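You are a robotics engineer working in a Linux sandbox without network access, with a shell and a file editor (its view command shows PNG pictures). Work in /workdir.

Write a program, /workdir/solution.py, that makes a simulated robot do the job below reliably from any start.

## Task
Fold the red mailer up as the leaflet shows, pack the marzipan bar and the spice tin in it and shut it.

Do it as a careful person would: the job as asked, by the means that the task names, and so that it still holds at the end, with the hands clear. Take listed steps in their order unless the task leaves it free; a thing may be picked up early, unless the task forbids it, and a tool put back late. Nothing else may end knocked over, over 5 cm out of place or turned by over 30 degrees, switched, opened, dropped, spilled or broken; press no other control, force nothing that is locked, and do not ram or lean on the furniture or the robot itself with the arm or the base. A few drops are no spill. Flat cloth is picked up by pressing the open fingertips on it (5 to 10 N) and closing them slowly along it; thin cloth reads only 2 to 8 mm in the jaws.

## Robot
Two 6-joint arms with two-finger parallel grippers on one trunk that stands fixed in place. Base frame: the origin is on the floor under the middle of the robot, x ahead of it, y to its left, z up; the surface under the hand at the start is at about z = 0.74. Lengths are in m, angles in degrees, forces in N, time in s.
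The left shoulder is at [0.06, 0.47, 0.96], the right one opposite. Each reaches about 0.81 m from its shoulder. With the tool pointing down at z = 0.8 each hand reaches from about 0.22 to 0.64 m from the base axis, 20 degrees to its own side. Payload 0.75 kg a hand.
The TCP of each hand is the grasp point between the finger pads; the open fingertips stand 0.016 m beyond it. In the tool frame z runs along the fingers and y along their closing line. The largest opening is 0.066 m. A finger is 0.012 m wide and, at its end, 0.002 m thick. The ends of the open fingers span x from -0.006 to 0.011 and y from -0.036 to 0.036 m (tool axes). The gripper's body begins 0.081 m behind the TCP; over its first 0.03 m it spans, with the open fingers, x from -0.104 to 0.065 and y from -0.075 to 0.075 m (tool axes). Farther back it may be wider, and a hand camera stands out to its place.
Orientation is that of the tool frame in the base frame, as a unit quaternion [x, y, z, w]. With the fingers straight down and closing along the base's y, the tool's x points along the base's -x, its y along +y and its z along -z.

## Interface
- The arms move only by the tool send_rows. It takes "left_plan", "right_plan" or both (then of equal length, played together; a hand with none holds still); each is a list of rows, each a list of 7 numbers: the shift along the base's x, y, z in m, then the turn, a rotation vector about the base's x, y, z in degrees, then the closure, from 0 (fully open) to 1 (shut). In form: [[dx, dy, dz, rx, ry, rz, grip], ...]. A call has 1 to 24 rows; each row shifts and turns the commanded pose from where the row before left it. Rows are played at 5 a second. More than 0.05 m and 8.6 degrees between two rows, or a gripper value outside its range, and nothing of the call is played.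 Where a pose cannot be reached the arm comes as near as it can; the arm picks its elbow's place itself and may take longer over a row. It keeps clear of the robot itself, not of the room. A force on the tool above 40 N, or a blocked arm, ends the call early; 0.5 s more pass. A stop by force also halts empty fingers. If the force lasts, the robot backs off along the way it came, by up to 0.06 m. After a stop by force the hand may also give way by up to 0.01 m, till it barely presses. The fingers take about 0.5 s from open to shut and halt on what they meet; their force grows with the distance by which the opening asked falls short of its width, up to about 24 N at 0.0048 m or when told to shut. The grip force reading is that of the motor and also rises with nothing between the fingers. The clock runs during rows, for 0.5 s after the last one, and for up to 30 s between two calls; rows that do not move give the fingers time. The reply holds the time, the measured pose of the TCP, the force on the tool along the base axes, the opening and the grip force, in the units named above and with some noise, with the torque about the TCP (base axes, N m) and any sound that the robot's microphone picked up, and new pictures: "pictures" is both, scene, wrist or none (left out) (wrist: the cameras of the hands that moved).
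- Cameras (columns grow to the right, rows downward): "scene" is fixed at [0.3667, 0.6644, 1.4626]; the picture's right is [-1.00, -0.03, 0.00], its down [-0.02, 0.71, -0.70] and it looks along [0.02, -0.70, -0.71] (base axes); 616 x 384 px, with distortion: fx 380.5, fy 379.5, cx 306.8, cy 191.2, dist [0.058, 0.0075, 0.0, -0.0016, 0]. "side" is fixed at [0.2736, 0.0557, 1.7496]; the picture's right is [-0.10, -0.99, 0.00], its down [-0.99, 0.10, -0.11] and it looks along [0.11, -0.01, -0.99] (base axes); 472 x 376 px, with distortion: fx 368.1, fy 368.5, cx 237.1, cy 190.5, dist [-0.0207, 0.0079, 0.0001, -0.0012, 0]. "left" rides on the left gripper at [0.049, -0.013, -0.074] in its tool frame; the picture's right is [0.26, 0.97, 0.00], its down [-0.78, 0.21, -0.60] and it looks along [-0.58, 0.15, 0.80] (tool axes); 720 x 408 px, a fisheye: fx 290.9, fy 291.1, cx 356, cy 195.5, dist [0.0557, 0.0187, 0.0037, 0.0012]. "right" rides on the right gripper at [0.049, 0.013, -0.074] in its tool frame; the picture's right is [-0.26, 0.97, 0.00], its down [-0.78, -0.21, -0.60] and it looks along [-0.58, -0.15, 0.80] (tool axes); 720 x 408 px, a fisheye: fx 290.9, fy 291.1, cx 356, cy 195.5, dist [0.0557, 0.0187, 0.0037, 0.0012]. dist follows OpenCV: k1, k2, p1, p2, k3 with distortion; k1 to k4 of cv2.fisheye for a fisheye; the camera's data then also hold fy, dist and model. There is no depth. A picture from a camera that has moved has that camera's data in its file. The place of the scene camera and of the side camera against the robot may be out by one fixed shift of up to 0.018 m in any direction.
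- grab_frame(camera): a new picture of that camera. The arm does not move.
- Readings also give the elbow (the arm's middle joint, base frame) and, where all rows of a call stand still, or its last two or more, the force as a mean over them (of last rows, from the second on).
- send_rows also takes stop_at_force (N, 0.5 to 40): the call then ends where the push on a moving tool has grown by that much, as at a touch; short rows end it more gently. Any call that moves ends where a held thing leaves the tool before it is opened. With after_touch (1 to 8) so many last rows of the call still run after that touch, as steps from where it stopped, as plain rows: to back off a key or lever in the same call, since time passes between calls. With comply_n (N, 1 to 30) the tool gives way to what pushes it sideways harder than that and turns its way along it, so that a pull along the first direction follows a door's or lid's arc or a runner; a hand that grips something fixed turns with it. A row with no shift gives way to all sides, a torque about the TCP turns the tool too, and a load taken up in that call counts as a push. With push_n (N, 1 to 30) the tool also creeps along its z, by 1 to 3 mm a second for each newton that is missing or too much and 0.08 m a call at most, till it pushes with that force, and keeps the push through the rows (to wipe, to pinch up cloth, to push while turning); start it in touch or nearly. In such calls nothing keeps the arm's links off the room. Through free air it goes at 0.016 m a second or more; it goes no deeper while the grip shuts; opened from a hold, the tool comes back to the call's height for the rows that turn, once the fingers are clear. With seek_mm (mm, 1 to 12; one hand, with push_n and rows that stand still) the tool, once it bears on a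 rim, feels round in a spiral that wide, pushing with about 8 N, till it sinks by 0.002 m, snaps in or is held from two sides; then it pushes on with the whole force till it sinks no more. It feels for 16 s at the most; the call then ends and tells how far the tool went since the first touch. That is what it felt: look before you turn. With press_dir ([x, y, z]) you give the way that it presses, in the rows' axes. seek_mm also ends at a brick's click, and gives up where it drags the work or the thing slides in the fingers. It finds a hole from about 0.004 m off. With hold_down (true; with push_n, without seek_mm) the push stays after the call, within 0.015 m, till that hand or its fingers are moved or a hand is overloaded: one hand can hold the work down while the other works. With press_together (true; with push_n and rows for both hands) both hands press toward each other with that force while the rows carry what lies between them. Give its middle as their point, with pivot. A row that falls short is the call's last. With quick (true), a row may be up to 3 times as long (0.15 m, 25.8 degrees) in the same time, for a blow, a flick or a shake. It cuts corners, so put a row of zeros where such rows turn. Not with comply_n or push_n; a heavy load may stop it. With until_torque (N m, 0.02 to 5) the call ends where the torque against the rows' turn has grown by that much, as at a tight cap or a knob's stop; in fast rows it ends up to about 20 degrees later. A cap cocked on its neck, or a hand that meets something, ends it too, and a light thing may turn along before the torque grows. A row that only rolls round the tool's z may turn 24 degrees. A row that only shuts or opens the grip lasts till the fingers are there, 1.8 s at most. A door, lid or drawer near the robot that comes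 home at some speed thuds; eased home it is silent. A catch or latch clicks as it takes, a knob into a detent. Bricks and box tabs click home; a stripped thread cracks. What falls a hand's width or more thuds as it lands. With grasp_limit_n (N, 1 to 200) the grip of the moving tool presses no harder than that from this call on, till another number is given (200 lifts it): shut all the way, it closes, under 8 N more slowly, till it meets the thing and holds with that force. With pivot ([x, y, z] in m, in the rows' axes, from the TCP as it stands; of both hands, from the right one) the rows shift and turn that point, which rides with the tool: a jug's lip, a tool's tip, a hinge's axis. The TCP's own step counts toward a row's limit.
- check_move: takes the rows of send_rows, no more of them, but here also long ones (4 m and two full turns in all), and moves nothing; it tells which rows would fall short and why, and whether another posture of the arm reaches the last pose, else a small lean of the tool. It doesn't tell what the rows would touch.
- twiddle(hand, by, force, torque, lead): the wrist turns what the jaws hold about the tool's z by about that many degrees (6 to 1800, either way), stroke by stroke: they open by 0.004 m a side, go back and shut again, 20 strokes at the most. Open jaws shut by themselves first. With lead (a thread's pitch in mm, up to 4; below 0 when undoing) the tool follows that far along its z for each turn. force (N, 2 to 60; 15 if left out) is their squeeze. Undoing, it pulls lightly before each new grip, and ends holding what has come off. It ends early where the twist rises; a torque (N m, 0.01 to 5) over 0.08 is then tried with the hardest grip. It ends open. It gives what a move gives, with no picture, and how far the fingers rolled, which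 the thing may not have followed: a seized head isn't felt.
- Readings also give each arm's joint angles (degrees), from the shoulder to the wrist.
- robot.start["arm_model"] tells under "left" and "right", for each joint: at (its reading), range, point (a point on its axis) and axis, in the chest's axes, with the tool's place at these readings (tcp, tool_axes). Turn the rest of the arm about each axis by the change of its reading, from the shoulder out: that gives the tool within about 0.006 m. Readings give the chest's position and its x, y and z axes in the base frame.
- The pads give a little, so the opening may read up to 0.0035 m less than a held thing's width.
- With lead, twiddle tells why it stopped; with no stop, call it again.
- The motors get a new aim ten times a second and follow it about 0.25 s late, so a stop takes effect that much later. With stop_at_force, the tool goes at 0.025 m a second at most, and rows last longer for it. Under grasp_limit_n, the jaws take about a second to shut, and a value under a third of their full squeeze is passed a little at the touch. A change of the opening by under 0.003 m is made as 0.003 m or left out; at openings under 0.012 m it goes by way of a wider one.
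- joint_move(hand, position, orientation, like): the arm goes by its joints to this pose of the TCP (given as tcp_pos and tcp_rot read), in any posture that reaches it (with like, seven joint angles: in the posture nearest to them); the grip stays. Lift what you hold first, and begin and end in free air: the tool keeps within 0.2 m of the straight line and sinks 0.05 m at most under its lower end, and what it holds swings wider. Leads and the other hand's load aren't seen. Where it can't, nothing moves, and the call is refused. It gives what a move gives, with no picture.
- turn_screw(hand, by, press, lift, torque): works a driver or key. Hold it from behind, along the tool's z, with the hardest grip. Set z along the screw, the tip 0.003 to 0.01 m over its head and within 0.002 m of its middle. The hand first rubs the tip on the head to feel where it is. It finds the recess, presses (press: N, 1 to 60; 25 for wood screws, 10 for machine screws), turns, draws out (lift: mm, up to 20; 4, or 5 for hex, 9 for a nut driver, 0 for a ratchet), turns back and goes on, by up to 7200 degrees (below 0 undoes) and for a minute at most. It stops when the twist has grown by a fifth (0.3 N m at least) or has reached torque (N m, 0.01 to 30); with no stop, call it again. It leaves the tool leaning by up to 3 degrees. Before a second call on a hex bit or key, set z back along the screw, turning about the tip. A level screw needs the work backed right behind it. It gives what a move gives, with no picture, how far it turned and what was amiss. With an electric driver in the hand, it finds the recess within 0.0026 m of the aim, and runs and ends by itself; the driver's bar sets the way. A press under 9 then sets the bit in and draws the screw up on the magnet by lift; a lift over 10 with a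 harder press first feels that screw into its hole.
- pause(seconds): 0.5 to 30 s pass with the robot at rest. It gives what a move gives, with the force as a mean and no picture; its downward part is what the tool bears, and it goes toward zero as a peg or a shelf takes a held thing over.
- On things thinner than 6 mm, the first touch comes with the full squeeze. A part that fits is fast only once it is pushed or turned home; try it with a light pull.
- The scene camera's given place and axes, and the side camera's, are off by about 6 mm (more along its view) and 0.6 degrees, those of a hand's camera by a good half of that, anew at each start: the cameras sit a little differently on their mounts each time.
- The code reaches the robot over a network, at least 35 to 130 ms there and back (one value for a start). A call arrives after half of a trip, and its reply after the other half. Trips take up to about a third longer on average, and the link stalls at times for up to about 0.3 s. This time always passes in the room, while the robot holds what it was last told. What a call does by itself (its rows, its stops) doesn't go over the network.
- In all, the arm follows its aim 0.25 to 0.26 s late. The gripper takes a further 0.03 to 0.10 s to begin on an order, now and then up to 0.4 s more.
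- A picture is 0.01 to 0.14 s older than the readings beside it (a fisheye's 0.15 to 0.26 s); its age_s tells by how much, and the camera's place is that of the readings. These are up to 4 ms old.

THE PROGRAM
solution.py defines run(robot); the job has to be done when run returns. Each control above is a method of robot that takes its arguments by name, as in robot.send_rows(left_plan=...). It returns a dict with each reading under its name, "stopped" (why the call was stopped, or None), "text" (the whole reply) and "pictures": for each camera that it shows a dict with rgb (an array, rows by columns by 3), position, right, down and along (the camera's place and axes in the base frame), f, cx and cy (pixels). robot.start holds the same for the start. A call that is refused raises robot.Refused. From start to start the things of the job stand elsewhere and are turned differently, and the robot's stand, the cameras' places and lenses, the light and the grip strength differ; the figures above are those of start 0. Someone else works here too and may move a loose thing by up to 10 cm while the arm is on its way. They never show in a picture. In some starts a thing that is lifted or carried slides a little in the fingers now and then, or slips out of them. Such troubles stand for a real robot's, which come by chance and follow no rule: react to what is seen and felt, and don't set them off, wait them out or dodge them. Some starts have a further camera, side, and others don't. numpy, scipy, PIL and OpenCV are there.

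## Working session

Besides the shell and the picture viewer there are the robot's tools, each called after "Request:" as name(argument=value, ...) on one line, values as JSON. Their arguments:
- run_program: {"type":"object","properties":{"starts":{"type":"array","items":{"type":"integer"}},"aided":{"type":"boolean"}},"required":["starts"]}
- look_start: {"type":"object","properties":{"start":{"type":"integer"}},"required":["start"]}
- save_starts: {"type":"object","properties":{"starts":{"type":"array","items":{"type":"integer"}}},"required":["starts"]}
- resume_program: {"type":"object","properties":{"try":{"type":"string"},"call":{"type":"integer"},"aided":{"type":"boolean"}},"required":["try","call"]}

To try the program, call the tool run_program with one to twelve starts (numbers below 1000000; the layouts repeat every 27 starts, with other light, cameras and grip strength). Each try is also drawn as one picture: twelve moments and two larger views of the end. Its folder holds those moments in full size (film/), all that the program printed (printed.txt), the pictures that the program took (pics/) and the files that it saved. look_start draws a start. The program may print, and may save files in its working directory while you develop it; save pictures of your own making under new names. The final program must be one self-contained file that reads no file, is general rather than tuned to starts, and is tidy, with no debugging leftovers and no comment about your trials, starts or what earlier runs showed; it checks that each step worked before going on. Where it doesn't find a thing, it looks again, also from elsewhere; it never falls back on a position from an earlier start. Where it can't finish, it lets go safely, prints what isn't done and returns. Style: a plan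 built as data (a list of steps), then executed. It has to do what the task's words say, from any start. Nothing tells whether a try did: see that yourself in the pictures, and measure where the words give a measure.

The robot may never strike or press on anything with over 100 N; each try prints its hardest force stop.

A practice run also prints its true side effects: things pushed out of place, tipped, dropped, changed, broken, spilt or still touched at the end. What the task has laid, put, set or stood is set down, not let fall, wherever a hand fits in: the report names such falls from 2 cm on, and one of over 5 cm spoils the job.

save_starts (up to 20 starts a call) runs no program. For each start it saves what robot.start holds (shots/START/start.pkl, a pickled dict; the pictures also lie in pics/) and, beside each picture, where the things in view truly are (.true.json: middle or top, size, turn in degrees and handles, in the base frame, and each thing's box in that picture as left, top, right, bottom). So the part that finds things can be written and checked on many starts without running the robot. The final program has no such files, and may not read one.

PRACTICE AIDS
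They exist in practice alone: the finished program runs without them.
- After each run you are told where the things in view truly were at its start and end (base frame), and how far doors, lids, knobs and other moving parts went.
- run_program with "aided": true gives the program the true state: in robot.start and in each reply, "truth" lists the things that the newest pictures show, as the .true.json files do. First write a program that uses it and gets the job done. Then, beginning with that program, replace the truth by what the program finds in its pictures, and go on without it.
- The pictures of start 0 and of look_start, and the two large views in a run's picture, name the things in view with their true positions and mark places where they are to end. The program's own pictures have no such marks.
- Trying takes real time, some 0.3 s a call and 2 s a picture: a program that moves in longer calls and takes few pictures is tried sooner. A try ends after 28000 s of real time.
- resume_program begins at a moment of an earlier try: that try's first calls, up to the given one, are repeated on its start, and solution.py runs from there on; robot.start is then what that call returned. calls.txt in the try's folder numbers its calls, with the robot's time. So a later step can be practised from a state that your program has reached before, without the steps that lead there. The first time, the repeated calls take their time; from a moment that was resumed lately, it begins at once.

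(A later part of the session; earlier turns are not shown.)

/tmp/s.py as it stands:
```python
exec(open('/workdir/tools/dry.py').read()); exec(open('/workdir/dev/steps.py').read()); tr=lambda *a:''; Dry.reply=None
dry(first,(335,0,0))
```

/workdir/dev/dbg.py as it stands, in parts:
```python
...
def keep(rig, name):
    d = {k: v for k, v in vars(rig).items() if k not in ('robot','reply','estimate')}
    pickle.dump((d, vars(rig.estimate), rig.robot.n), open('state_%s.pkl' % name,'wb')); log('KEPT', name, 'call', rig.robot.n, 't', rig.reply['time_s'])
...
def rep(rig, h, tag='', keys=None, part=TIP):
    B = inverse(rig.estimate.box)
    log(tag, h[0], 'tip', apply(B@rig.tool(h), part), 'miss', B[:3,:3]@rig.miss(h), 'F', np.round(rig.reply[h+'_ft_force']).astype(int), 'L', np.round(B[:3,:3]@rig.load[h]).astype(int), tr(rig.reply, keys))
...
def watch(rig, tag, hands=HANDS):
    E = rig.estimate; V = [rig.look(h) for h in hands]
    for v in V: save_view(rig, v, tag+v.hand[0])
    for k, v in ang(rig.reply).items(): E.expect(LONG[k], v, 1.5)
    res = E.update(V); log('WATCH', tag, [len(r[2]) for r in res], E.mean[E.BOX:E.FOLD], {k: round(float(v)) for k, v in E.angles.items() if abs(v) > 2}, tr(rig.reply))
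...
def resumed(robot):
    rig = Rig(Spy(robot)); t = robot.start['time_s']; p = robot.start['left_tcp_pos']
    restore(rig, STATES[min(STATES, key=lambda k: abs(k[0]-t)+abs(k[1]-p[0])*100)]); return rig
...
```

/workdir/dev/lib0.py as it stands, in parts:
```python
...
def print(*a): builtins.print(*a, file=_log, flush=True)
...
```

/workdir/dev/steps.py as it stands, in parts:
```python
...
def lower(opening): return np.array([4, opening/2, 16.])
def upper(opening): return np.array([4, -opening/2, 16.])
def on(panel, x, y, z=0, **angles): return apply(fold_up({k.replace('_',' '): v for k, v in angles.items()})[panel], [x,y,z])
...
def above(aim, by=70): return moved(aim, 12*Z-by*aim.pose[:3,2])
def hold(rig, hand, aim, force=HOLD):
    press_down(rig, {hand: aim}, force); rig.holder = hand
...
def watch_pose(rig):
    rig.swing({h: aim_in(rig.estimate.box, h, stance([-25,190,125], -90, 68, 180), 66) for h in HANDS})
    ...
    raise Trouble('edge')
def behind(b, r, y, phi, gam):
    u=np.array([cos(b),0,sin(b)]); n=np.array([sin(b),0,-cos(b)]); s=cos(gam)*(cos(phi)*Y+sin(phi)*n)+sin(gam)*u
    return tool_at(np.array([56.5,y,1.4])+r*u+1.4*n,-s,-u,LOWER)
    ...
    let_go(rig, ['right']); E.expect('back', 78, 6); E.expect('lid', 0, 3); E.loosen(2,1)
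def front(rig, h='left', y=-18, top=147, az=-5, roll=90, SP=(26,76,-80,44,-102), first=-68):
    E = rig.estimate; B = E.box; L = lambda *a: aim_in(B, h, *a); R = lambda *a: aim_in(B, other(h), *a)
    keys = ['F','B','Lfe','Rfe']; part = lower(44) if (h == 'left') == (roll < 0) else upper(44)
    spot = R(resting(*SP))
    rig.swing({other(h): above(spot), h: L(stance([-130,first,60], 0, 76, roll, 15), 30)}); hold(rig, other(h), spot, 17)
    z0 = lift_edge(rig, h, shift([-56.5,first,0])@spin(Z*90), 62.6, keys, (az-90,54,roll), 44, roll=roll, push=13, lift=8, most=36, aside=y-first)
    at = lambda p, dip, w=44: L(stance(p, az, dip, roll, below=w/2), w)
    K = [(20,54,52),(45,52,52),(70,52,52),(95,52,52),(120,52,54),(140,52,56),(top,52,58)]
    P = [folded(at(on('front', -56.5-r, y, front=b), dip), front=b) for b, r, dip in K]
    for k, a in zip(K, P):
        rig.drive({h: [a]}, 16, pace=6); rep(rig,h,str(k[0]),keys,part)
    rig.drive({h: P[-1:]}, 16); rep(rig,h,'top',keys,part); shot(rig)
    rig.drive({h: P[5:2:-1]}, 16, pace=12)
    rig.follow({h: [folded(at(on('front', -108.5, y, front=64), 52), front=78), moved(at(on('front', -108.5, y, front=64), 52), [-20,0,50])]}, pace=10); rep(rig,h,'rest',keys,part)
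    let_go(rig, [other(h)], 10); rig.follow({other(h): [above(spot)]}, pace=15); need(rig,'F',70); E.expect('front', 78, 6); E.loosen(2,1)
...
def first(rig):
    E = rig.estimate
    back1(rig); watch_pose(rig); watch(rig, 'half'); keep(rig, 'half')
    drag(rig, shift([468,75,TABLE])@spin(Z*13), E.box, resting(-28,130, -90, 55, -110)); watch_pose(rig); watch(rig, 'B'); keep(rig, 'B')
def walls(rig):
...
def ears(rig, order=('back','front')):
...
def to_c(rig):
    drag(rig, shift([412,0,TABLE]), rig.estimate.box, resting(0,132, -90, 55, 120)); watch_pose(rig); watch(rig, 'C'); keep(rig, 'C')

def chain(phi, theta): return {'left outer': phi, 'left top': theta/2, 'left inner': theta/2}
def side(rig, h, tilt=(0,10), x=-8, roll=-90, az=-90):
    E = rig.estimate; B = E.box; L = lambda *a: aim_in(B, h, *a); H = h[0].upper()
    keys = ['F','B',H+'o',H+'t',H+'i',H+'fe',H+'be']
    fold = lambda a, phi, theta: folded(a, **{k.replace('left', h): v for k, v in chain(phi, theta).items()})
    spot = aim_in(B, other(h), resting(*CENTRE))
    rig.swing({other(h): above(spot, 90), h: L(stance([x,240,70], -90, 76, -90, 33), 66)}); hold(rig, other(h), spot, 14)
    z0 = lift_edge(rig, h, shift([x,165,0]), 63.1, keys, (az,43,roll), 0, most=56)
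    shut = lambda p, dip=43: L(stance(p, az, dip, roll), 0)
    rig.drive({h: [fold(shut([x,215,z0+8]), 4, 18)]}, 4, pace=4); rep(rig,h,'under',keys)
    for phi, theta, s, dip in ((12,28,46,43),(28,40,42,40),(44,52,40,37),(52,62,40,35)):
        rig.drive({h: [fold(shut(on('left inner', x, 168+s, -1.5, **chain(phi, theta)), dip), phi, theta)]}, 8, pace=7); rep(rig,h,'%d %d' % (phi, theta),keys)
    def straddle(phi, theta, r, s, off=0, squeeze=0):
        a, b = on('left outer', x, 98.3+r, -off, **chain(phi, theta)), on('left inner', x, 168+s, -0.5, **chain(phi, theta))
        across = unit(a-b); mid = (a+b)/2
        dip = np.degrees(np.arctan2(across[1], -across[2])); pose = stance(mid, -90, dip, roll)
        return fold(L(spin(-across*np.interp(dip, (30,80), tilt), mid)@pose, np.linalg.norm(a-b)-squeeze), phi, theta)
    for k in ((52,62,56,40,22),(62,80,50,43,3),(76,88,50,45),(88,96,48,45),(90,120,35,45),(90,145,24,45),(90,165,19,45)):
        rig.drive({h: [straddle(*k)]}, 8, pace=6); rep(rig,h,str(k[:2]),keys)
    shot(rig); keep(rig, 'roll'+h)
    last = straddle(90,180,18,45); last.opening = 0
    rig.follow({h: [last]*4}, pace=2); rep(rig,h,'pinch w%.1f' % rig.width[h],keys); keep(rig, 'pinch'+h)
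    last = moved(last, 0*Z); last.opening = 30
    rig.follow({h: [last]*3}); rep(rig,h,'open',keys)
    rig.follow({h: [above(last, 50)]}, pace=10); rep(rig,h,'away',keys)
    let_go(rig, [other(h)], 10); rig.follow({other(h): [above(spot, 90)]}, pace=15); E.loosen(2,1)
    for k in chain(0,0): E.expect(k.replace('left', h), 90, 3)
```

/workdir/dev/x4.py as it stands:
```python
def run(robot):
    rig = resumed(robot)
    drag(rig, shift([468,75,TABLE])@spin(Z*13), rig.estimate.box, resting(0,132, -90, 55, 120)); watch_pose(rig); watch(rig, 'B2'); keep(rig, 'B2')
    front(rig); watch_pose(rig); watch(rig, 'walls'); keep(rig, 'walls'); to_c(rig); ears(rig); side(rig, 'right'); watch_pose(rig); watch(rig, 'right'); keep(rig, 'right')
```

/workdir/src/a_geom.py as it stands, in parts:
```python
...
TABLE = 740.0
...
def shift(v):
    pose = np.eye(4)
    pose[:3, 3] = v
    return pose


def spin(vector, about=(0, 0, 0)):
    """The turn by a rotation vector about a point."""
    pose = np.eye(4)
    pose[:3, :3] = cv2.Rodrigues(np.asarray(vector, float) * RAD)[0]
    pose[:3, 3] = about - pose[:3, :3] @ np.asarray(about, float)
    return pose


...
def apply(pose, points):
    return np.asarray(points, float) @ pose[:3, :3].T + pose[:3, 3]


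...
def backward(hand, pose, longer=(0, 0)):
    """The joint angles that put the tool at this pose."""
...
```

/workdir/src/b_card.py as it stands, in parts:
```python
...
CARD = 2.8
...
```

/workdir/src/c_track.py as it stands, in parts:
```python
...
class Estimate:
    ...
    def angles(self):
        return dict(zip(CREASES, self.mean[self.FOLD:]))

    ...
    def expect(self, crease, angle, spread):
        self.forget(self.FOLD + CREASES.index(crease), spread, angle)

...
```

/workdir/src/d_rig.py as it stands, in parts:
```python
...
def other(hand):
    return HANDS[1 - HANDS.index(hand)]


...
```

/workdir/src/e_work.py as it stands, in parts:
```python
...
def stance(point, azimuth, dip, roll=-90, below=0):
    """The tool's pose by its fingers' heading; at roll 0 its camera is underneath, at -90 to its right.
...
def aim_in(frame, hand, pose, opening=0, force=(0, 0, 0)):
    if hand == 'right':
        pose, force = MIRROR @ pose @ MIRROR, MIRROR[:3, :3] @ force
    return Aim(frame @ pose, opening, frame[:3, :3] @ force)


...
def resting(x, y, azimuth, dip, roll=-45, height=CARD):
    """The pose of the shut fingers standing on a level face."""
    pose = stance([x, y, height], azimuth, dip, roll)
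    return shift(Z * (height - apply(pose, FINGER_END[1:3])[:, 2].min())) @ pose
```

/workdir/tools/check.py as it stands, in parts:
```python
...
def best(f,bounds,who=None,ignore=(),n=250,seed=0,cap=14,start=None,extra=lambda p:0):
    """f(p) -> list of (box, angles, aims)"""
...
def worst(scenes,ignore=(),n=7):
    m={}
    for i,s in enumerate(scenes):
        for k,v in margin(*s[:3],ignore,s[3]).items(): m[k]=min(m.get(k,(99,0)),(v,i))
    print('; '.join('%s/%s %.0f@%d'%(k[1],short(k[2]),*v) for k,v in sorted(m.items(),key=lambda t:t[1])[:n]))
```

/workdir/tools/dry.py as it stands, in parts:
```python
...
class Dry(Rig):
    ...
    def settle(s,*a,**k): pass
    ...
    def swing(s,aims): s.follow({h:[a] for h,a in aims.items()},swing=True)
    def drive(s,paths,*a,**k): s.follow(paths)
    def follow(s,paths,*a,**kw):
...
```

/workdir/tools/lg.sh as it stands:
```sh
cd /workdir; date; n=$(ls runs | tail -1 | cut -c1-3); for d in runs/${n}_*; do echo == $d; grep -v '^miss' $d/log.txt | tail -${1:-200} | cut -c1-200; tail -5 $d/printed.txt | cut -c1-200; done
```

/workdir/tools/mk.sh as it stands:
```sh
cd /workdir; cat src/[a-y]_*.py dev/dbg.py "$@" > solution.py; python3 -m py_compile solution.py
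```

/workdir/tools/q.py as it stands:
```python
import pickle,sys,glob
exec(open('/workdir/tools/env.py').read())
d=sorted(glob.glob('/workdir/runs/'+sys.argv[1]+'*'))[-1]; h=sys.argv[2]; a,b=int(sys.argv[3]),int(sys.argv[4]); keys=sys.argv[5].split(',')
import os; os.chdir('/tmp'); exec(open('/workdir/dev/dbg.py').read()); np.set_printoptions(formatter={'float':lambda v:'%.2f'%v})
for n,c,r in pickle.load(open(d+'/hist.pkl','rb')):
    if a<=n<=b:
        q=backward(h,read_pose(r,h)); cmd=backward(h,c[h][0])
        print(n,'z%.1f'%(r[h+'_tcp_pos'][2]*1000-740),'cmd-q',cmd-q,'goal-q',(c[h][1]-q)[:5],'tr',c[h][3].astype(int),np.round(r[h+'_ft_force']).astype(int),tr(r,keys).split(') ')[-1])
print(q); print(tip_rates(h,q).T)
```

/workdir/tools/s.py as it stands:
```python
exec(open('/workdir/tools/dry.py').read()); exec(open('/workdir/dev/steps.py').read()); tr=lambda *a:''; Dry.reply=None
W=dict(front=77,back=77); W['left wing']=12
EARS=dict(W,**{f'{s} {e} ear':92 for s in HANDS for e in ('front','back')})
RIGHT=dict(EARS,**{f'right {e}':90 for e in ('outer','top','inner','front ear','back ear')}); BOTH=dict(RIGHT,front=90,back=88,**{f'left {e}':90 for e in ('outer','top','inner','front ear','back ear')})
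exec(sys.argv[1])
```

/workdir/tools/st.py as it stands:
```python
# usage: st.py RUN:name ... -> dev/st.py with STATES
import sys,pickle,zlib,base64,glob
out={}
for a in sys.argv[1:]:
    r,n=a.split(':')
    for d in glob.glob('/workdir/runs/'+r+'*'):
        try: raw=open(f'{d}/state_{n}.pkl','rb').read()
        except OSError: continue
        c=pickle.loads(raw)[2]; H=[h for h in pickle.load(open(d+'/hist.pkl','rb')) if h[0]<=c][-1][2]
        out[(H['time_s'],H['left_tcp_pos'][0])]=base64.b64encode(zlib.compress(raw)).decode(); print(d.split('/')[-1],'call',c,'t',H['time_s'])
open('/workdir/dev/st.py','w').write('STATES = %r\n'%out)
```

Request:
resume_program(try="021_start5", call=114, aided=true)

```text
start 5: the program crashed; ended at 315 s after 90 calls; force stops 0; side effects: gift mailer is still touched; gift mailer right inner is still touched; picture: runs/028_start5/film.png
truly, at the start (base frame, m): red mailer middle [0.318, -0.026, 0.741], turned -97.0 degrees; marzipan bar middle [0.429, 0.366, 0.749], turned -18.0 degrees; red mailer inside top [0.322, -0.026, 0.743], turned -97.0 degrees; spice tin middle [0.493, -0.297, 0.749], turned 163.0 degrees; red mailer left wall top middle [0.337, 0.138, 0.741], turned to 0.0 degrees (shut 90.0, open 0.0); red mailer left outer wall middle [0.333, 0.103, 0.741], turned to -0.0 degrees (shut 90.0, open 0.0); red mailer left inner wall middle [0.341, 0.172, 0.741], turned to 0.0 degrees (shut 90.0, open 0.0); red mailer left front ear middle [0.246, 0.104, 0.741], turned to -0.0 degrees (shut 90.0, open 0.0); red mailer left back ear middle [0.418, 0.083, 0.741], turned to 0.0 degrees (shut 90.0, open 0.0); red mailer front wall middle [0.231, -0.015, 0.741], turned to 0.0 degrees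 (shut 90.0, open 0.0); red mailer back wall middle [0.405, -0.036, 0.741], turned to -0.0 degrees (shut 90.0, open 0.0); red mailer left lid wing middle [0.504, 0.063, 0.741], turned to 0.0 degrees (shut 90.0, open 0.0); red mailer right outer wall middle [0.302, -0.155, 0.741], turned to -0.0 degrees (shut 90.0, open 0.0); red mailer right wall top middle [0.298, -0.189, 0.741], turned to 0.0 degrees (shut 90.0, open 0.0); red mailer right inner wall middle [0.294, -0.223, 0.741], turned to 0.0 degrees (shut 90.0, open 0.0); red mailer right back ear middle [0.389, -0.155, 0.741], turned to 0.0 degrees (shut 90.0, open 0.0)
truly, at the end (base frame, m): red mailer middle [0.476, 0.016, 0.781], turned -73.0 degrees; marzipan bar middle [0.429, 0.366, 0.749], turned -18.0 degrees; red mailer inside top [0.48, 0.017, 0.783], turned -73.0 degrees; spice tin middle [0.493, -0.297, 0.749], turned 163.0 degrees; red mailer right outer wall middle [0.514, -0.107, 0.8], turned to -4.7 degrees (shut 90.0, open 0.0); red mailer right back ear middle [0.57, -0.073, 0.836], turned to -4.5 degrees (shut 90.0, open 0.0); red mailer right wall top middle [0.524, -0.14, 0.803], turned to -0.5 degrees (shut 90.0, open 0.0); red mailer back wall middle [0.534, 0.04, 0.818], turned to 71.8 degrees (shut 90.0, open 0.0); red mailer front wall middle [0.393, -0.011, 0.771], turned to 2.8 degrees (shut 90.0, open 0.0); red mailer right inner wall middle [0.535, -0.173, 0.805], turned to -0.0 degrees (shut 90.0, open 0.0); red mailer right front ear middle [0.429, -0.124, 0.791], turned to 0.1 degrees (shut 90.0, open 0.0); red mailer right lid wing middle [0.577, -0.046, 0.92], turned to 0.2 degrees (shut 90.0, open 0.0); red mailer left front ear middle [0.36, 0.103, 0.752], turned to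 0.8 degrees (shut 90.0, open 0.0); red mailer lid middle [0.546, 0.058, 0.902], turned to -0.0 degrees (shut 90.0, open 0.0); red mailer left outer wall middle [0.439, 0.139, 0.76], turned to 1.8 degrees (shut 90.0, open 0.0); red mailer left lid wing middle [0.509, 0.16, 0.885], turned to 14.3 degrees (shut 90.0, open 0.0)
truly, parts that move: red mailer left wall top turns from 90 (shut) to 0 (open) degrees: 0 at the start, 0 to 0.4 on the way, 0.2 at the end; red mailer left outer wall turns from 90 (shut) to 0 (open) degrees: -0 at the start, -0 to 1.8 on the way, 1.8 at the end; red mailer left inner wall turns from 90 (shut) to 0 (open) degrees: 0 at the start, 0 to 0 on the way, -0 at the end; red mailer left front ear turns from 90 (shut) to 0 (open) degrees: -0 at the start, -0 to 0.8 on the way, 0.8 at the end; red mailer left back ear turns from 90 (shut) to 0 (open) degrees: 0 at the start, -4.6 to 0 on the way, -4.5 at the end; red mailer front wall turns from 90 (shut) to 0 (open) degrees: 0 at the start, 0 to 17.6 on the way, 2.8 at the end; red mailer back wall turns from 90 (shut) to 0 (open) degrees: -0 at the start, -0 to 75.2 on the way, 71.8 at the end; red mailer left lid wing turns from 90 (shut) to 0 (open) degrees: 0 at the start, 0 to 14.4 on the way, 14.3 at the end
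ABORT F=2.8
```

```bash
cd /workdir && bash tools/lg.sh
```

```text
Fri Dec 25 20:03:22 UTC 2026
== runs/028_start5
drag l tip [23.7 206.6 5.0] miss [0.8 2.5 0.8] F [2 -3 3] L [2 -1 0] (474,71,741 y15 t0) 
drag r tip [25.0 -67.6 4.3] miss [6.5 -7.7 0.0] F [0 -9 14] L [-2 7 0] (474,71,741 y15 t0) 
WATCH B2 [73, 83] [472.3 70.7 740.0 -0.0 0.0 14.4] {'back': 80, 'left back ear': -5, 'left wing': 14, 'right back ear': -5} (473,71,742 y15 t0) Lbe=-4.6 Lw=14.4 Rbe=-4.6 Rt=0.6
KEPT B2 call 124 t 202.0
down [-0.3 66.5 0.1]
seat [-1.5 63.4 -0.4] (472,71,741 y15 t0) F=0.1 B=75.2 Lfe=0.0 Rfe=0.1
arc (-1.7 0.3 a3.6 4.0) (-2.4 -12.8 a21.2 0.0)
off [49.4 69.1 4.4] (469,69,741 y16 t0) F=0.0 B=74.6 Lfe=0.0 Rfe=0.1
under [49.4 55.8 3.0] (469,69,741 y16 t0) F=-0.0 B=74.6 Lfe=0.0 Rfe=0.1
down [-0.2 66.1 1.4]
seat [-1.3 65.2 1.4] (469,69,741 y16 t0) F=-0.0 B=74.6 Lfe=0.0 Rfe=0.1
arc (-0.7 -0.2 a2.3 2.2) (-3.8 0.3 a10.9 11.5) (-5.2 0.3 a16.8 17.6) (26.8 -31.1 a121.5 2.5)
off [50.1 69.9 6.2] (465,68,741 y18 t0) F=2.6 B=74.0 Lfe=0.0 Rfe=0.1
under [49.2 59.8 3.2] (466,68,741 y18 t0) F=-0.0 B=74.0 Lfe=0.0 Rfe=0.1
down [-0.4 66.7 2.0]
seat [19.7 -0.8 5.9] (463,67,741 y18 t0) F=2.6 B=73.9 Lfe=0.0 Rfe=0.1
arc (9.9 51.3 a170.5 2.6) (10.5 55.4 a171.0 2.6) (7.7 53.1 a170.4 2.6) (6.5 52.8 a169.7 2.7) (7.5 56.1 a169.4 2.7) (12.3 57.9 a173.1 2.7)
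off [49.6 4.8 6.3] (455,76,741 y19 t0) F=2.8 B=71.8 Lfe=0.0 Rfe=0.1
under [49.3 -6.5 3.2] (455,76,741 y19 t0) F=2.8 B=71.8 Lfe=0.0 Rfe=0.1
20 l tip [-108.5 -18.6 18.9] miss [-0.4 -0.6 -0.1] F [6 -13 -8] L [0 1 0] (455,76,741 y19 t0) F=2.8 B=71.8 Lfe=0.0 Rfe=0.1
45 l tip [-93.3 -17.7 37.8] miss [1.2 0.2 0.3] F [6 -13 -7] L [-1 2 1] (456,76,741 y19 t0) F=2.8 B=71.8 Lfe=0.0 Rfe=0.1
70 l tip [-75.7 -18.7 50.3] miss [0.2 -0.6 0.1] F [1 -1 -7] L [-1 3 1] (456,76,741 y19 t0) F=2.8 B=71.8 Lfe=0.0 Rfe=0.1
95 l tip [-53.7 -18.0 54.1] miss [-0.1 0.1 0.4] F [-6 11 3] L [-1 1 0] (456,76,741 y19 t0) F=2.8 B=71.8 Lfe=0.0 Rfe=0.1
120 l tip [-32.6 -18.7 46.9] miss [-0.6 -0.7 -0.5] F [-8 11 2] L [-1 2 0] (456,76,741 y19 t0) F=2.8 B=71.8 Rfe=0.1
140 l tip [-17.7 -17.9 36.2] miss [0.1 0.1 -0.1] F [-9 12 3] L [0 1 0] (456,76,741 y19 t0) F=2.8 B=71.8 Rfe=0.1
147 l tip [-13.5 -17.8 30.9] miss [0.3 0.2 -0.3] F [-9 11 3] L [-1 1 0] (456,76,741 y19 t0) F=2.8 B=71.8 Rfe=0.1
top l tip [-13.6 -18.0 30.9] miss [0.2 0.0 -0.3] F [-8 11 3] L [-1 1 0] (456,76,741 y19 t0) F=2.8 B=71.8 Rfe=0.1
rest l tip [-100.5 -16.5 98.0] miss [-0.4 -3.4 0.2] F [6 -10 -6] L [0 0 0] (456,76,741 y19 t0) F=2.8 B=71.8 Lfe=0.0 Rfe=0.1
ABORT F=2.8
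```

```bash
cd /workdir; grep -n -A22 'KEPT back' runs/021_start5/log.txt | cut -c1-170
```

```text
24:KEPT back call 114 t 186.2
25-down [0.9 66.3 -0.7]
26-push [2.4 61.2 -0.4] (466,3,741 y14 t0) F=-0.0 B=78.3 Lfe=0.0 Rfe=0.1
27-arc [14.3 25.3 40.7] r -12.7 a 58.5 (467,3,741 y15 t0) F=4.1 B=78.0 Lfe=1.2 Rfe=0.1
28-off r tip [-122.9 24.5 4.2] miss [0.3 -0.5 0.6] F [-3 -8 5] L [0 0 0] (467,3,741 y15 t0) F=4.1 B=78.0 Lfe=1.2 Rfe=0.1
29-under r tip [-116.0 27.6 2.5] miss [-3.7 2.7 -0.2] F [-6 -11 4] L [2 0 0] (467,3,741 y15 t0) F=5.0 B=78.0 Lfe=1.2 Rfe=0.1
30-20 r tip [-112.5 26.9 14.0] miss [-4.5 2.0 -5.0] F [-3 0 -10] L [2 -1 2] (467,2,742 y15 t1) F=15.4 B=78.0 Lfe=1.2 Rfe=0.1
31-45 r tip [-94.5 26.5 38.4] miss [0.0 1.5 0.9] F [-4 0 -10] L [1 -3 4] (470,2,742 y16 t1) F=43.4 B=78.0 Lfe=1.2 Rfe=0.1
32-70 r tip [-75.9 26.2 51.0] miss [-0.1 1.0 1.0] F [-10 -13 1] L [2 -3 3] (471,2,742 y17 t0) F=65.2 B=78.0 Lfe=1.2 Rfe=0.1
33-95 r tip [-53.1 25.6 55.3] miss [0.5 0.4 1.8] F [-10 -12 4] L [3 -2 0] (471,2,741 y17 t0) F=89.8 B=78.0 Lfe=1.2 Rfe=0.1
34-120 r tip [-29.6 22.6 48.2] miss [2.3 -2.5 0.7] F [-10 -12 6] L [3 -2 -1] (471,2,741 y17 t0) F=116.2 B=78.0 Lfe=1.2 Rfe=0.1
35-140 r tip [-14.4 21.0 37.2] miss [3.4 -4.1 1.1] F [-11 -15 8] L [2 -1 -2] (471,2,741 y17 t0) F=136.5 B=78.0 Lfe=-2.5 Rfe=-2.5
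36-150 r tip [-10.0 21.2 32.5] miss [2.3 -3.7 3.6] F [-15 -18 12] L [4 2 -5] (471,2,741 y17 t0) F=143.1 B=78.0 Lfe=-15.7 Rfe=-15.7
37-top r tip [-8.9 21.1 31.0] miss [3.5 -3.8 2.1] F [-12 -16 14] L [4 3 -6] (471,2,741 y17 t0) F=145.4 B=78.0 Lfe=-22.9 Rfe=-22.9
38-rest r tip [-92.0 32.2 101.8] miss [1.6 2.3 1.1] F [6 12 -5] L [0 0 0] (471,2,741 y17 t0) F=77.9 B=78.0 Lfe=-7.9 Rfe=-7.9
39-WATCH walls [1, 0] [465.3 0.2 740.0 -0.0 0.0 14.0] {'front': 75, 'back': 68, 'left front ear': -8, 'left back ear': -3, 'left wing': 14, 'right front ear': -8, 'right 
40-KEPT walls call 151 t 242.7
```

```bash
cd /workdir && cat > /tmp/o.py <<'E'
for h,b,A in (('left',(472,0,15),dict(back=77,**{'left wing':14})),('left',(412,0,0),EARS),('right',(412,0,0),RIGHT)):
    B=shift([b[0],b[1],TABLE])@spin(Z*b[2])
    def f(p):
        out=[]
        for t in (0,11):
            T=spin(Y*t,[57,0,0])
            out.append((B@T,A,{h:aim_in(B,h,stance(apply(T,on('lid',205,25,6,back=77)),*p))}))
        return out
    print(h,b,end=' '); best(f,[(-75,-10),(15,70),(-180,180)],n=120,ignore=(('tip','lid'),),cap=12); worst([(*s,h) for s in f((-35,35,-90))],(('tip','lid'),),3); worst([(*s,h) for s in f((-35,25,-90))],(('tip','lid'),),3)
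E
python3 tools/s.py "$(cat /tmp/o.py)"
```

```text
left (472, 0, 15) [-10, 15, 89] 6.5 10.9 (1, ('l', 'fing-', 'lid'))
joints/ -6@0; fing-/lid 4@0; fing+/lid 6@0
fing-/lid 6@0; fing+/lid 6@0; fing-/tuck 11@0
left (412, 0, 0) [-10, 19, 85] 6.5 11.3 (0, ('l', 'fing+', 'lid'))
joints/ -7@1; fing-/lid 4@0; fing+/lid 6@0
fing-/lid 6@0; fing+/lid 6@0; fing-/tuck 11@0
right (412, 0, 0) [-10, 20, 86] 6.4 11.2 (0, ('r', 'fing-', 'lid'))
joints/ -7@1; fing+/lid 4@0; fing-/lid 6@0
fing+/lid 6@0; fing-/lid 6@0; fing+/tuck 11@0
```

```bash
cd /workdir && cat > /tmp/o.py <<'E'
for h,b,A in (('left',(472,0,15),dict(back=77,**{'left wing':14})),('left',(412,0,0),EARS),('right',(412,0,0),RIGHT)):
    B=shift([b[0],b[1],TABLE])@spin(Z*b[2])
    def f(p):
        out=[]
        for t in (0,12):
            T=spin(Y*t,[57,0,0])
            out.append((B@T,A,{h:aim_in(B,h,stance(apply(T,on('lid',195,25,6,back=77)),*p))}))
        return out
    for p in ((-30,52,0),(-30,52,-40),(-30,55,-90)):
        print(h,p,backward(h,f(p)[1][2][h].pose).round(),end=' '); worst([(*s,h) for s in f(p)],(('tip','lid'),),4)
E
python3 tools/s.py "$(cat /tmp/o.py)"
```

```text
left (-30, 52, 0) [-45.  57.  49.  27.  43. -44.] fing+/lid 3@0; fing-/lid 6@0; fing+/tuck 7@0; fing-/tuck 12@0
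left (-30, 52, -40) [-44.  57.  50.  27.  42. -85.] fing+/lid 4@0; fing-/lid 4@0; fing-/tuck 9@0; fing+/tuck 10@0
left (-30, 55, -90) [ -44.   58.   47.   23.   46. -131.] fing-/lid 2@0; fing+/lid 6@0; fing-/tuck 7@0; fing+/tuck 15@0
left (-30, 52, 0) [-47.  51.  60.  20.  33. -30.] fing+/lid 3@0; fing-/lid 6@0; fing+/tuck 7@0; fing-/tuck 12@0
left (-30, 52, -40) [-47.  51.  61.  19.  33. -70.] fing+/lid 4@0; fing-/lid 4@0; fing-/tuck 9@0; fing+/tuck 10@0
left (-30, 55, -90) [ -47.   52.   58.   16.   37. -117.] fing-/lid 2@0; fing+/lid 6@0; fing-/tuck 7@0; fing+/tuck 15@0
right (-30, 52, 0) [ 47.  51.  60. -20.  33.  30.] fing-/lid 3@0; fing+/lid 6@0; fing-/tuck 7@0; fing+/tuck 12@0
right (-30, 52, -40) [ 47.  51.  61. -19.  33.  70.] fing-/lid 4@0; fing+/lid 4@0; fing+/tuck 9@0; fing-/tuck 10@0
right (-30, 55, -90) [ 47.  52.  58. -16.  37. 117.] fing+/lid 2@0; fing-/lid 6@0; fing+/tuck 7@0; fing-/tuck 15@0
```

```bash
cd /workdir && python3 - <<'E'
s=open('dev/steps.py').read()
b=s.index("def behind")
s=s[:b]+'''def get_under(rig, hand, low, width, depth, spot, force, keys, by=11, height=3.5):
    """low(y, z): aim of the finger that goes under an edge at y = width"""
    E = rig.estimate; B = E.box; helper = other(hand); A = {k: E.angles[k] for k in ('back','lid')}
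    def at(turn, off):
        a = aim_in(B, helper, stance(apply(spin(Y*turn,[57,0,0]), on('lid',195,25,CARD+off, **A)), -30,52,-20)); return a
    rig.swing({helper: at(0,45), hand: low(width+20,35)})
    rig.follow({helper: [at(0,8), at(0,0), at(by/2,0), at(by,0)], hand: [low(width+12,10), low(width+8,height+1)]}, pace=7)
    rig.settle([hand]); rep(rig, hand, 'tipped', keys)
    rig.follow({hand: [low(width-depth,height)]}, pace=4); rep(rig, hand, 'in', keys)
    rig.follow({helper: [at(by/2,0), at(0,0), at(0,45)]}, pace=8)
    rig.swing({helper: above(spot, 90)}); rep(rig, hand, 'rested', keys)
    hold(rig, helper, spot, force); rep(rig, hand, 'held', keys)
'''+s[b:]
a=s.index("def front("); b=s.index("    at = lambda p, dip, w=44")
s=s[:a]+'''def front(rig, h='right', y=-18, top=147, az=-5, roll=90, SP=(24,74,-85,42.5,120)):
    E = rig.estimate; B = E.box; L = lambda *a: aim_in(B, h, *a); R = lambda *a: aim_in(B, other(h), *a)
    keys = ['F','B','Lfe','Rfe']; part = lower(44) if (h == 'left') == (roll < 0) else upper(44)
    spot = R(resting(*SP))
    get_under(rig, h, lambda r, z: L(stance([-56.5-r,y,z], az, 54, roll, 33), 66), 60, 10, spot, 16, keys)
'''+s[b:]
s=s.replace("shift([468,75,TABLE])@spin(Z*13)","shift([472,0,TABLE])@spin(Z*15)")
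a=s.index("    rig.swing({other(h): above(spot, 90), h: L(stance([x,240,70]"); b=s.index("    for phi, theta, s, dip in")
s=s[:a]+'''    shut = lambda p, dip=43: L(stance(p, az, dip, roll), 0)
    get_under(rig, h, lambda r, z: shut([x,r,z]), 228, 6, spot, 14, keys, by=14)
    rig.drive({h: [fold(shut([x,215,12]), 4, 18)]}, 4, pace=4); rep(rig,h,'under',keys)
'''+s[b:]
s=s.replace("tilt=(0,10), x=-8","tilt=(0,10), x=-10")
open('dev/steps.py','w').write(s)
open('dev/x4.py','w').write("""def run(robot):
    rig = resumed(robot)
    front(rig); watch_pose(rig); watch(rig, 'walls'); keep(rig, 'walls'); to_c(rig); ears(rig); side(rig, 'right'); watch_pose(rig); watch(rig, 'right'); keep(rig, 'right')
""")
E
python3 tools/s.py "dry(front,(465,3,14),dict(back=77)); print('side'); dry(lambda r: side(r,'right'),(412,0,0),EARS)"; bash tools/mk.sh dev/st.py dev/steps.py dev/x4.py
```

```text
l:fing/lid -1..-1 3-8
l:fing/tuck -1..-1 4-7
l:base/tuck -1..1 5-6
l:eye/Lwi 1..3 11-32
r:fing/front -1..-1 19/45
l:base/Lfrea 4..4 22/120 27/120
hands:/ -7..-0 23/140-26/140
l:fing/Lfrea 0..0 24/147-25/147
side
l:fing/lid -1..-1 3-8
l:fing/tuck -1..-1 4-7
l:base/tuck -1..2 4-7
l:rail/tuck 3..3 5-6
r:fing/Rin -1..0 18/4/9/9-19/12/14/14 30/90/90/90-33/90/90/90
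r:fing/Rfrea -1..0 30/90/90/90-33/90/90/90
r:fing/Rto -1..-1 30/90/90/90-33/90/90/90
r:fing/Rou -1..-1 30/90/90/90-33/90/90/90
hands:/ 1..1 30/90/90/90-36
```

```bash
cd /workdir && sed -i 's/SP=(24,74,-85,42.5,120)/SP=(28,77,-85,42.5,120)/' dev/steps.py && bash tools/mk.sh dev/st.py dev/steps.py dev/x4.py
```

```text
(no output)
```

Request:
resume_program(try="021_start5", call=114, aided=true)

```text
start 5: the program crashed; ended at 234 s after 28 calls; force stops 0; side effects: none; picture: runs/029_start5/film.png
truly, at the start (base frame, m): red mailer middle [0.318, -0.026, 0.741], turned -97.0 degrees; marzipan bar middle [0.429, 0.366, 0.749], turned -18.0 degrees; red mailer inside top [0.322, -0.026, 0.743], turned -97.0 degrees; spice tin middle [0.493, -0.297, 0.749], turned 163.0 degrees; red mailer left wall top middle [0.337, 0.138, 0.741], turned to 0.0 degrees (shut 90.0, open 0.0); red mailer left outer wall middle [0.333, 0.103, 0.741], turned to -0.0 degrees (shut 90.0, open 0.0); red mailer left inner wall middle [0.341, 0.172, 0.741], turned to 0.0 degrees (shut 90.0, open 0.0); red mailer left front ear middle [0.246, 0.104, 0.741], turned to -0.0 degrees (shut 90.0, open 0.0); red mailer left back ear middle [0.418, 0.083, 0.741], turned to 0.0 degrees (shut 90.0, open 0.0); red mailer front wall middle [0.231, -0.015, 0.741], turned to 0.0 degrees (shut 90.0, open 0.0); red mailer back wall middle [0.405, -0.036, 0.741], turned to -0.0 degrees (shut 90.0, open 0.0); red mailer left lid wing middle [0.504, 0.063, 0.741], turned to 0.0 degrees (shut 90.0, open 0.0); red mailer right outer wall middle [0.302, -0.155, 0.741], turned to -0.0 degrees (shut 90.0, open 0.0); red mailer right wall top middle [0.298, -0.189, 0.741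], turned to 0.0 degrees (shut 90.0, open 0.0); red mailer right inner wall middle [0.294, -0.223, 0.741], turned to 0.0 degrees (shut 90.0, open 0.0); red mailer right back ear middle [0.389, -0.155, 0.741], turned to 0.0 degrees (shut 90.0, open 0.0)
truly, at the end (base frame, m): red mailer middle [0.468, 0.003, 0.742], turned -76.0 degrees; marzipan bar middle [0.429, 0.366, 0.749], turned -18.0 degrees; red mailer inside top [0.471, 0.004, 0.743], turned -76.0 degrees; spice tin middle [0.493, -0.297, 0.749], turned 163.0 degrees; red mailer left back ear middle [0.507, 0.136, 0.768], turned to -4.6 degrees (shut 90.0, open 0.0); red mailer left outer wall middle [0.436, 0.129, 0.742], turned to 0.1 degrees (shut 90.0, open 0.0); red mailer left wall top middle [0.427, 0.163, 0.742], turned to 0.4 degrees (shut 90.0, open 0.0); red mailer left lid wing middle [0.536, 0.133, 0.852], turned to 14.4 degrees (shut 90.0, open 0.0); red mailer left inner wall middle [0.419, 0.196, 0.742], turned to -0.0 degrees (shut 90.0, open 0.0); red mailer front wall middle [0.382, -0.018, 0.742], turned to 0.0 degrees (shut 90.0, open 0.0); red mailer left front ear middle [0.354, 0.098, 0.742], turned to 0.0 degrees (shut 90.0, open 0.0); red mailer back wall middle [0.535, 0.02, 0.771], turned to 66.7 degrees (shut 90.0, open 0.0); red mailer lid middle [0.568, 0.028, 0.85], turned to -0.0 degrees (shut 90.0, open 0.0); red mailer right front ear middle [0.413, -0.134, 0.742], turned to 0.1 degrees (shut 90.0, open 0.0); red mailer tuck flap middle [0.6, 0.036, 0.926], turned to -0.3 degrees (shut 90.0, open 0.0); red mailer right outer wall middle [0.499, -0.123, 0.741], turned to -0.0 degrees (shut 90.0, open 0.0)
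truly, parts that move: red mailer left wall top turns from 90 (shut) to 0 (open) degrees: 0 at the start, 0 to 0.4 on the way, 0.4 at the end; red mailer left outer wall turns from 90 (shut) to 0 (open) degrees: -0 at the start, -0 to 0.1 on the way, 0.1 at the end; red mailer left inner wall turns from 90 (shut) to 0 (open) degrees: 0 at the start, 0 to 0 on the way, -0 at the end; red mailer left front ear turns from 90 (shut) to 0 (open) degrees: -0 at the start, -0 to -0 on the way, 0 at the end; red mailer left back ear turns from 90 (shut) to 0 (open) degrees: 0 at the start, -4.6 to 0 on the way, -4.6 at the end; red mailer front wall turns from 90 (shut) to 0 (open) degrees: 0 at the start, 0 to 0 on the way, 0 at the end; red mailer back wall turns from 90 (shut) to 0 (open) degrees: -0 at the start, -0 to 78.5 on the way, 66.7 at the end; red mailer left lid wing turns from 90 (shut) to 0 (open) degrees: 0 at the start, 0 to 14.4 on the way, 14.4 at the end
ABORT F=0.0
```

```bash
cd /workdir && bash tools/lg.sh
```

```text
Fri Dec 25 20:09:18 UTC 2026
== runs/029_start5
tipped r tip [-98.2 20.7 24.4] miss [-0.3 0.4 0.5] F [0 3 -7] L [0 0 0] (465,3,742 y14 t1) F=-0.0 B=67.2 Lfe=0.0 Rfe=0.1
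in r tip [-80.9 20.9 22.7] miss [-1.0 0.6 -0.1] F [-5 -11 4] L [0 0 0] (467,3,742 y14 t0) F=-0.0 B=66.7 Lfe=0.0 Rfe=0.1
rested r tip [-79.6 21.3 22.6] miss [0.3 0.9 -0.3] F [-3 -6 3] L [0 0 0] (467,3,742 y14 t0) F=-0.0 B=66.7 Lfe=0.0 Rfe=0.1
held r tip [-79.3 21.3 22.4] miss [0.6 1.0 -0.5] F [-2 -5 3] L [0 0 0] (467,3,741 y14 t0) F=0.0 B=66.7 Lfe=0.0 Rfe=0.1
20 r tip [-108.5 16.9 16.9] miss [-0.4 -1.1 -2.1] F [6 13 -7] L [0 0 1] (467,3,741 y14 t0) F=0.0 B=66.7 Lfe=0.0 Rfe=0.1
45 r tip [-94.5 18.1 37.2] miss [0.1 0.2 -0.4] F [1 0 -8] L [-1 -1 1] (467,3,741 y14 t0) F=0.0 B=66.7 Lfe=0.0 Rfe=0.1
70 r tip [-76.2 18.7 49.9] miss [-0.4 0.8 -0.2] F [-6 -12 4] L [-1 -1 1] (467,3,741 y14 t0) F=0.0 B=66.7 Lfe=0.0 Rfe=0.1
95 r tip [-53.5 17.4 53.8] miss [0.2 -0.6 -0.0] F [-7 -12 3] L [-1 -1 1] (467,3,741 y14 t0) F=0.0 B=66.7 Lfe=0.0 Rfe=0.1
120 r tip [-32.0 18.2 47.2] miss [-0.1 0.2 -0.2] F [-7 -12 2] L [-2 -1 2] (467,3,741 y14 t0) F=0.0 B=66.7 Lfe=0.0 Rfe=0.1
140 r tip [-17.8 16.6 35.3] miss [0.0 -1.5 -0.9] F [-9 -13 3] L [-1 -1 2] (467,3,741 y14 t0) F=0.0 B=66.7 Lfe=0.0 Rfe=0.1
147 r tip [-13.8 17.5 31.4] miss [0.1 -0.5 0.2] F [-8 -13 2] L [-1 0 1] (467,3,741 y14 t0) F=0.0 B=66.7 Lfe=0.0 Rfe=0.1
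top r tip [-13.6 17.6 31.1] miss [0.3 -0.5 -0.2] F [-8 -13 2] L [-1 0 2] (467,3,741 y14 t0) F=0.0 B=66.7 Lfe=0.0 Rfe=0.1
rest r tip [-99.6 24.1 97.4] miss [0.7 1.3 -0.5] F [6 13 -5] L [0 0 0] (468,3,741 y14 t0) F=0.0 B=66.7 Lfe=0.0 Rfe=0.1
ABORT F=0.0
```

```bash
cd /workdir && python3 - <<'E'
s=open('dev/steps.py').read()
s=s.replace("helper = other(hand); A = {k: E.angles[k] for k in ('back','lid')}","helper = other(hand); A = {k: E.angles[k] for k in ('back','lid')}; by += max(0, A['back']-66)")
s=s.replace("    hold(rig, helper, spot, force); rep(rig, hand, 'held', keys)\n","    hold(rig, helper, spot, force); rep(rig, hand, 'held', keys); E.expect('back', min(A['back'], 66), 3)\n")
open('dev/steps.py','w').write(s)
E
bash tools/mk.sh dev/st.py dev/steps.py dev/x4.py
```

```text
(no output)
```

Request:
resume_program(try="021_start5", call=114, aided=true)

```text
start 5: the program crashed; ended at 412 s after 141 calls; force stops 1, the hardest at 42 N; side effects: gift mailer is still touched; gift mailer right side is still touched; gift mailer right inner is still touched; picture: runs/030_start5/film.png
truly, at the start (base frame, m): red mailer middle [0.318, -0.026, 0.741], turned -97.0 degrees; marzipan bar middle [0.429, 0.366, 0.749], turned -18.0 degrees; red mailer inside top [0.322, -0.026, 0.743], turned -97.0 degrees; spice tin middle [0.493, -0.297, 0.749], turned 163.0 degrees; red mailer left wall top middle [0.337, 0.138, 0.741], turned to 0.0 degrees (shut 90.0, open 0.0); red mailer left outer wall middle [0.333, 0.103, 0.741], turned to -0.0 degrees (shut 90.0, open 0.0); red mailer left inner wall middle [0.341, 0.172, 0.741], turned to 0.0 degrees (shut 90.0, open 0.0); red mailer left front ear middle [0.246, 0.104, 0.741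], turned to -0.0 degrees (shut 90.0, open 0.0); red mailer left back ear middle [0.418, 0.083, 0.741], turned to 0.0 degrees (shut 90.0, open 0.0); red mailer front wall middle [0.231, -0.015, 0.741], turned to 0.0 degrees (shut 90.0, open 0.0); red mailer back wall middle [0.405, -0.036, 0.741], turned to -0.0 degrees (shut 90.0, open 0.0); red mailer left lid wing middle [0.504, 0.063, 0.741], turned to 0.0 degrees (shut 90.0, open 0.0); red mailer right outer wall middle [0.302, -0.155, 0.741], turned to -0.0 degrees (shut 90.0, open 0.0); red mailer right wall top middle [0.298, -0.189, 0.741], turned to 0.0 degrees (shut 90.0, open 0.0); red mailer right inner wall middle [0.294, -0.223, 0.741], turned to 0.0 degrees (shut 90.0, open 0.0); red mailer right back ear middle [0.389, -0.155, 0.741], turned to 0.0 degrees (shut 90.0, open 0.0)
truly, at the end (base frame, m): red mailer middle [0.431, 0.006, 0.741], turned -85.0 degrees; marzipan bar middle [0.429, 0.366, 0.749], turned -18.0 degrees; red mailer inside top [0.435, 0.006, 0.743], turned -85.0 degrees; spice tin middle [0.498, -0.289, 0.749], turned 160.0 degrees; red mailer right wall top middle [0.438, -0.076, 0.805], turned to 49.4 degrees (shut 90.0, open 0.0); red mailer right inner wall middle [0.435, -0.043, 0.799], turned to 42.0 degrees (shut 90.0, open 0.0); red mailer right outer wall middle [0.439, -0.085, 0.772], turned to 102.3 degrees (shut 90.0, open 0.0); red mailer right front ear middle [0.386, -0.078, 0.778], turned to 126.5 degrees (shut 90.0, open 0.0); red mailer right back ear middle [0.489, -0.071, 0.778], turned to 121.0 degrees (shut 90.0, open 0.0); red mailer back wall middle [0.502, 0.012, 0.77], turned to 62.8 degrees (shut 90.0, open 0.0); red mailer left back ear middle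 [0.47, 0.105, 0.78], turned to 90.1 degrees (shut 90.0, open 0.0); red mailer left front ear middle [0.375, 0.097, 0.78], turned to 88.8 degrees (shut 90.0, open 0.0); red mailer front wall middle [0.36, 0.0, 0.769], turned to 62.8 degrees (shut 90.0, open 0.0); red mailer left outer wall middle [0.42, 0.135, 0.742], turned to 0.6 degrees (shut 90.0, open 0.0); red mailer right lid wing middle [0.551, -0.094, 0.847], turned to 0.2 degrees (shut 90.0, open 0.0); red mailer left wall top middle [0.417, 0.17, 0.742], turned to 0.2 degrees (shut 90.0, open 0.0)
truly, parts that move: red mailer left wall top turns from 90 (shut) to 0 (open) degrees: 0 at the start, 0 to 0.4 on the way, 0.2 at the end; red mailer left outer wall turns from 90 (shut) to 0 (open) degrees: -0 at the start, -0 to 0.6 on the way, 0.6 at the end; red mailer left inner wall turns from 90 (shut) to 0 (open) degrees: 0 at the start, 0 to 0 on the way, -0 at the end; red mailer left front ear turns from 90 (shut) to 0 (open) degrees: -0 at the start, -17.3 to 170.8 on the way, 88.8 at the end; red mailer left back ear turns from 90 (shut) to 0 (open) degrees: 0 at the start, -5.6 to 171.1 on the way, 90.1 at the end; red mailer front wall turns from 90 (shut) to 0 (open) degrees: 0 at the start, 0 to 142.9 on the way, 62.8 at the end; red mailer back wall turns from 90 (shut) to 0 (open) degrees: -0 at the start, -0 to 78.5 on the way, 62.8 at the end; red mailer left lid wing turns from 90 (shut) to 0 (open) degrees: 0 at the start, 0 to 14.4 on the way, 14.3 at the end
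Traceback (most recent call last):
  File "solution.py", line 914, in run
    front(rig); watch_pose(rig); watch(rig, 'walls'); keep(rig, 'walls'); to_c(rig); ears(rig); side(rig, 'right'); watch_pose(rig); watch(rig, 'right'); keep(rig, 'right')
                                                                                                ~~~~^^^^^^^^^^^^^^
  File "solution.py", line 903, in side
    rig.drive({h: [straddle(*k)]}, 8, pace=6); rep(rig,h,str(k[:2]),keys)
    ~~~~~~~~~^^^^^^^^^^^^^^^^^^^^^^^^^^^^^^^^
  File "solution.py", line 589, in drive
    self.send({hand: own[first:first + rows] for hand, own in stations.items()})
    ~~~~~~~~~^^^^^^^^^^^^^^^^^^^^^^^^^^^^^^^^^^^^^^^^^^^^^^^^^^^^^^^^^^^^^^^^^^^
  File "solution.py", line 560, in send
    raise Trouble(f"a move was stopped ({self.reply['stopped']})")
<run_path>.Trouble: a move was stopped (stopped in row 3 (right hand): the force on the tool passed its limit at 42 N (the readings are from after the stop); the commanded pose is now the measured one)
```

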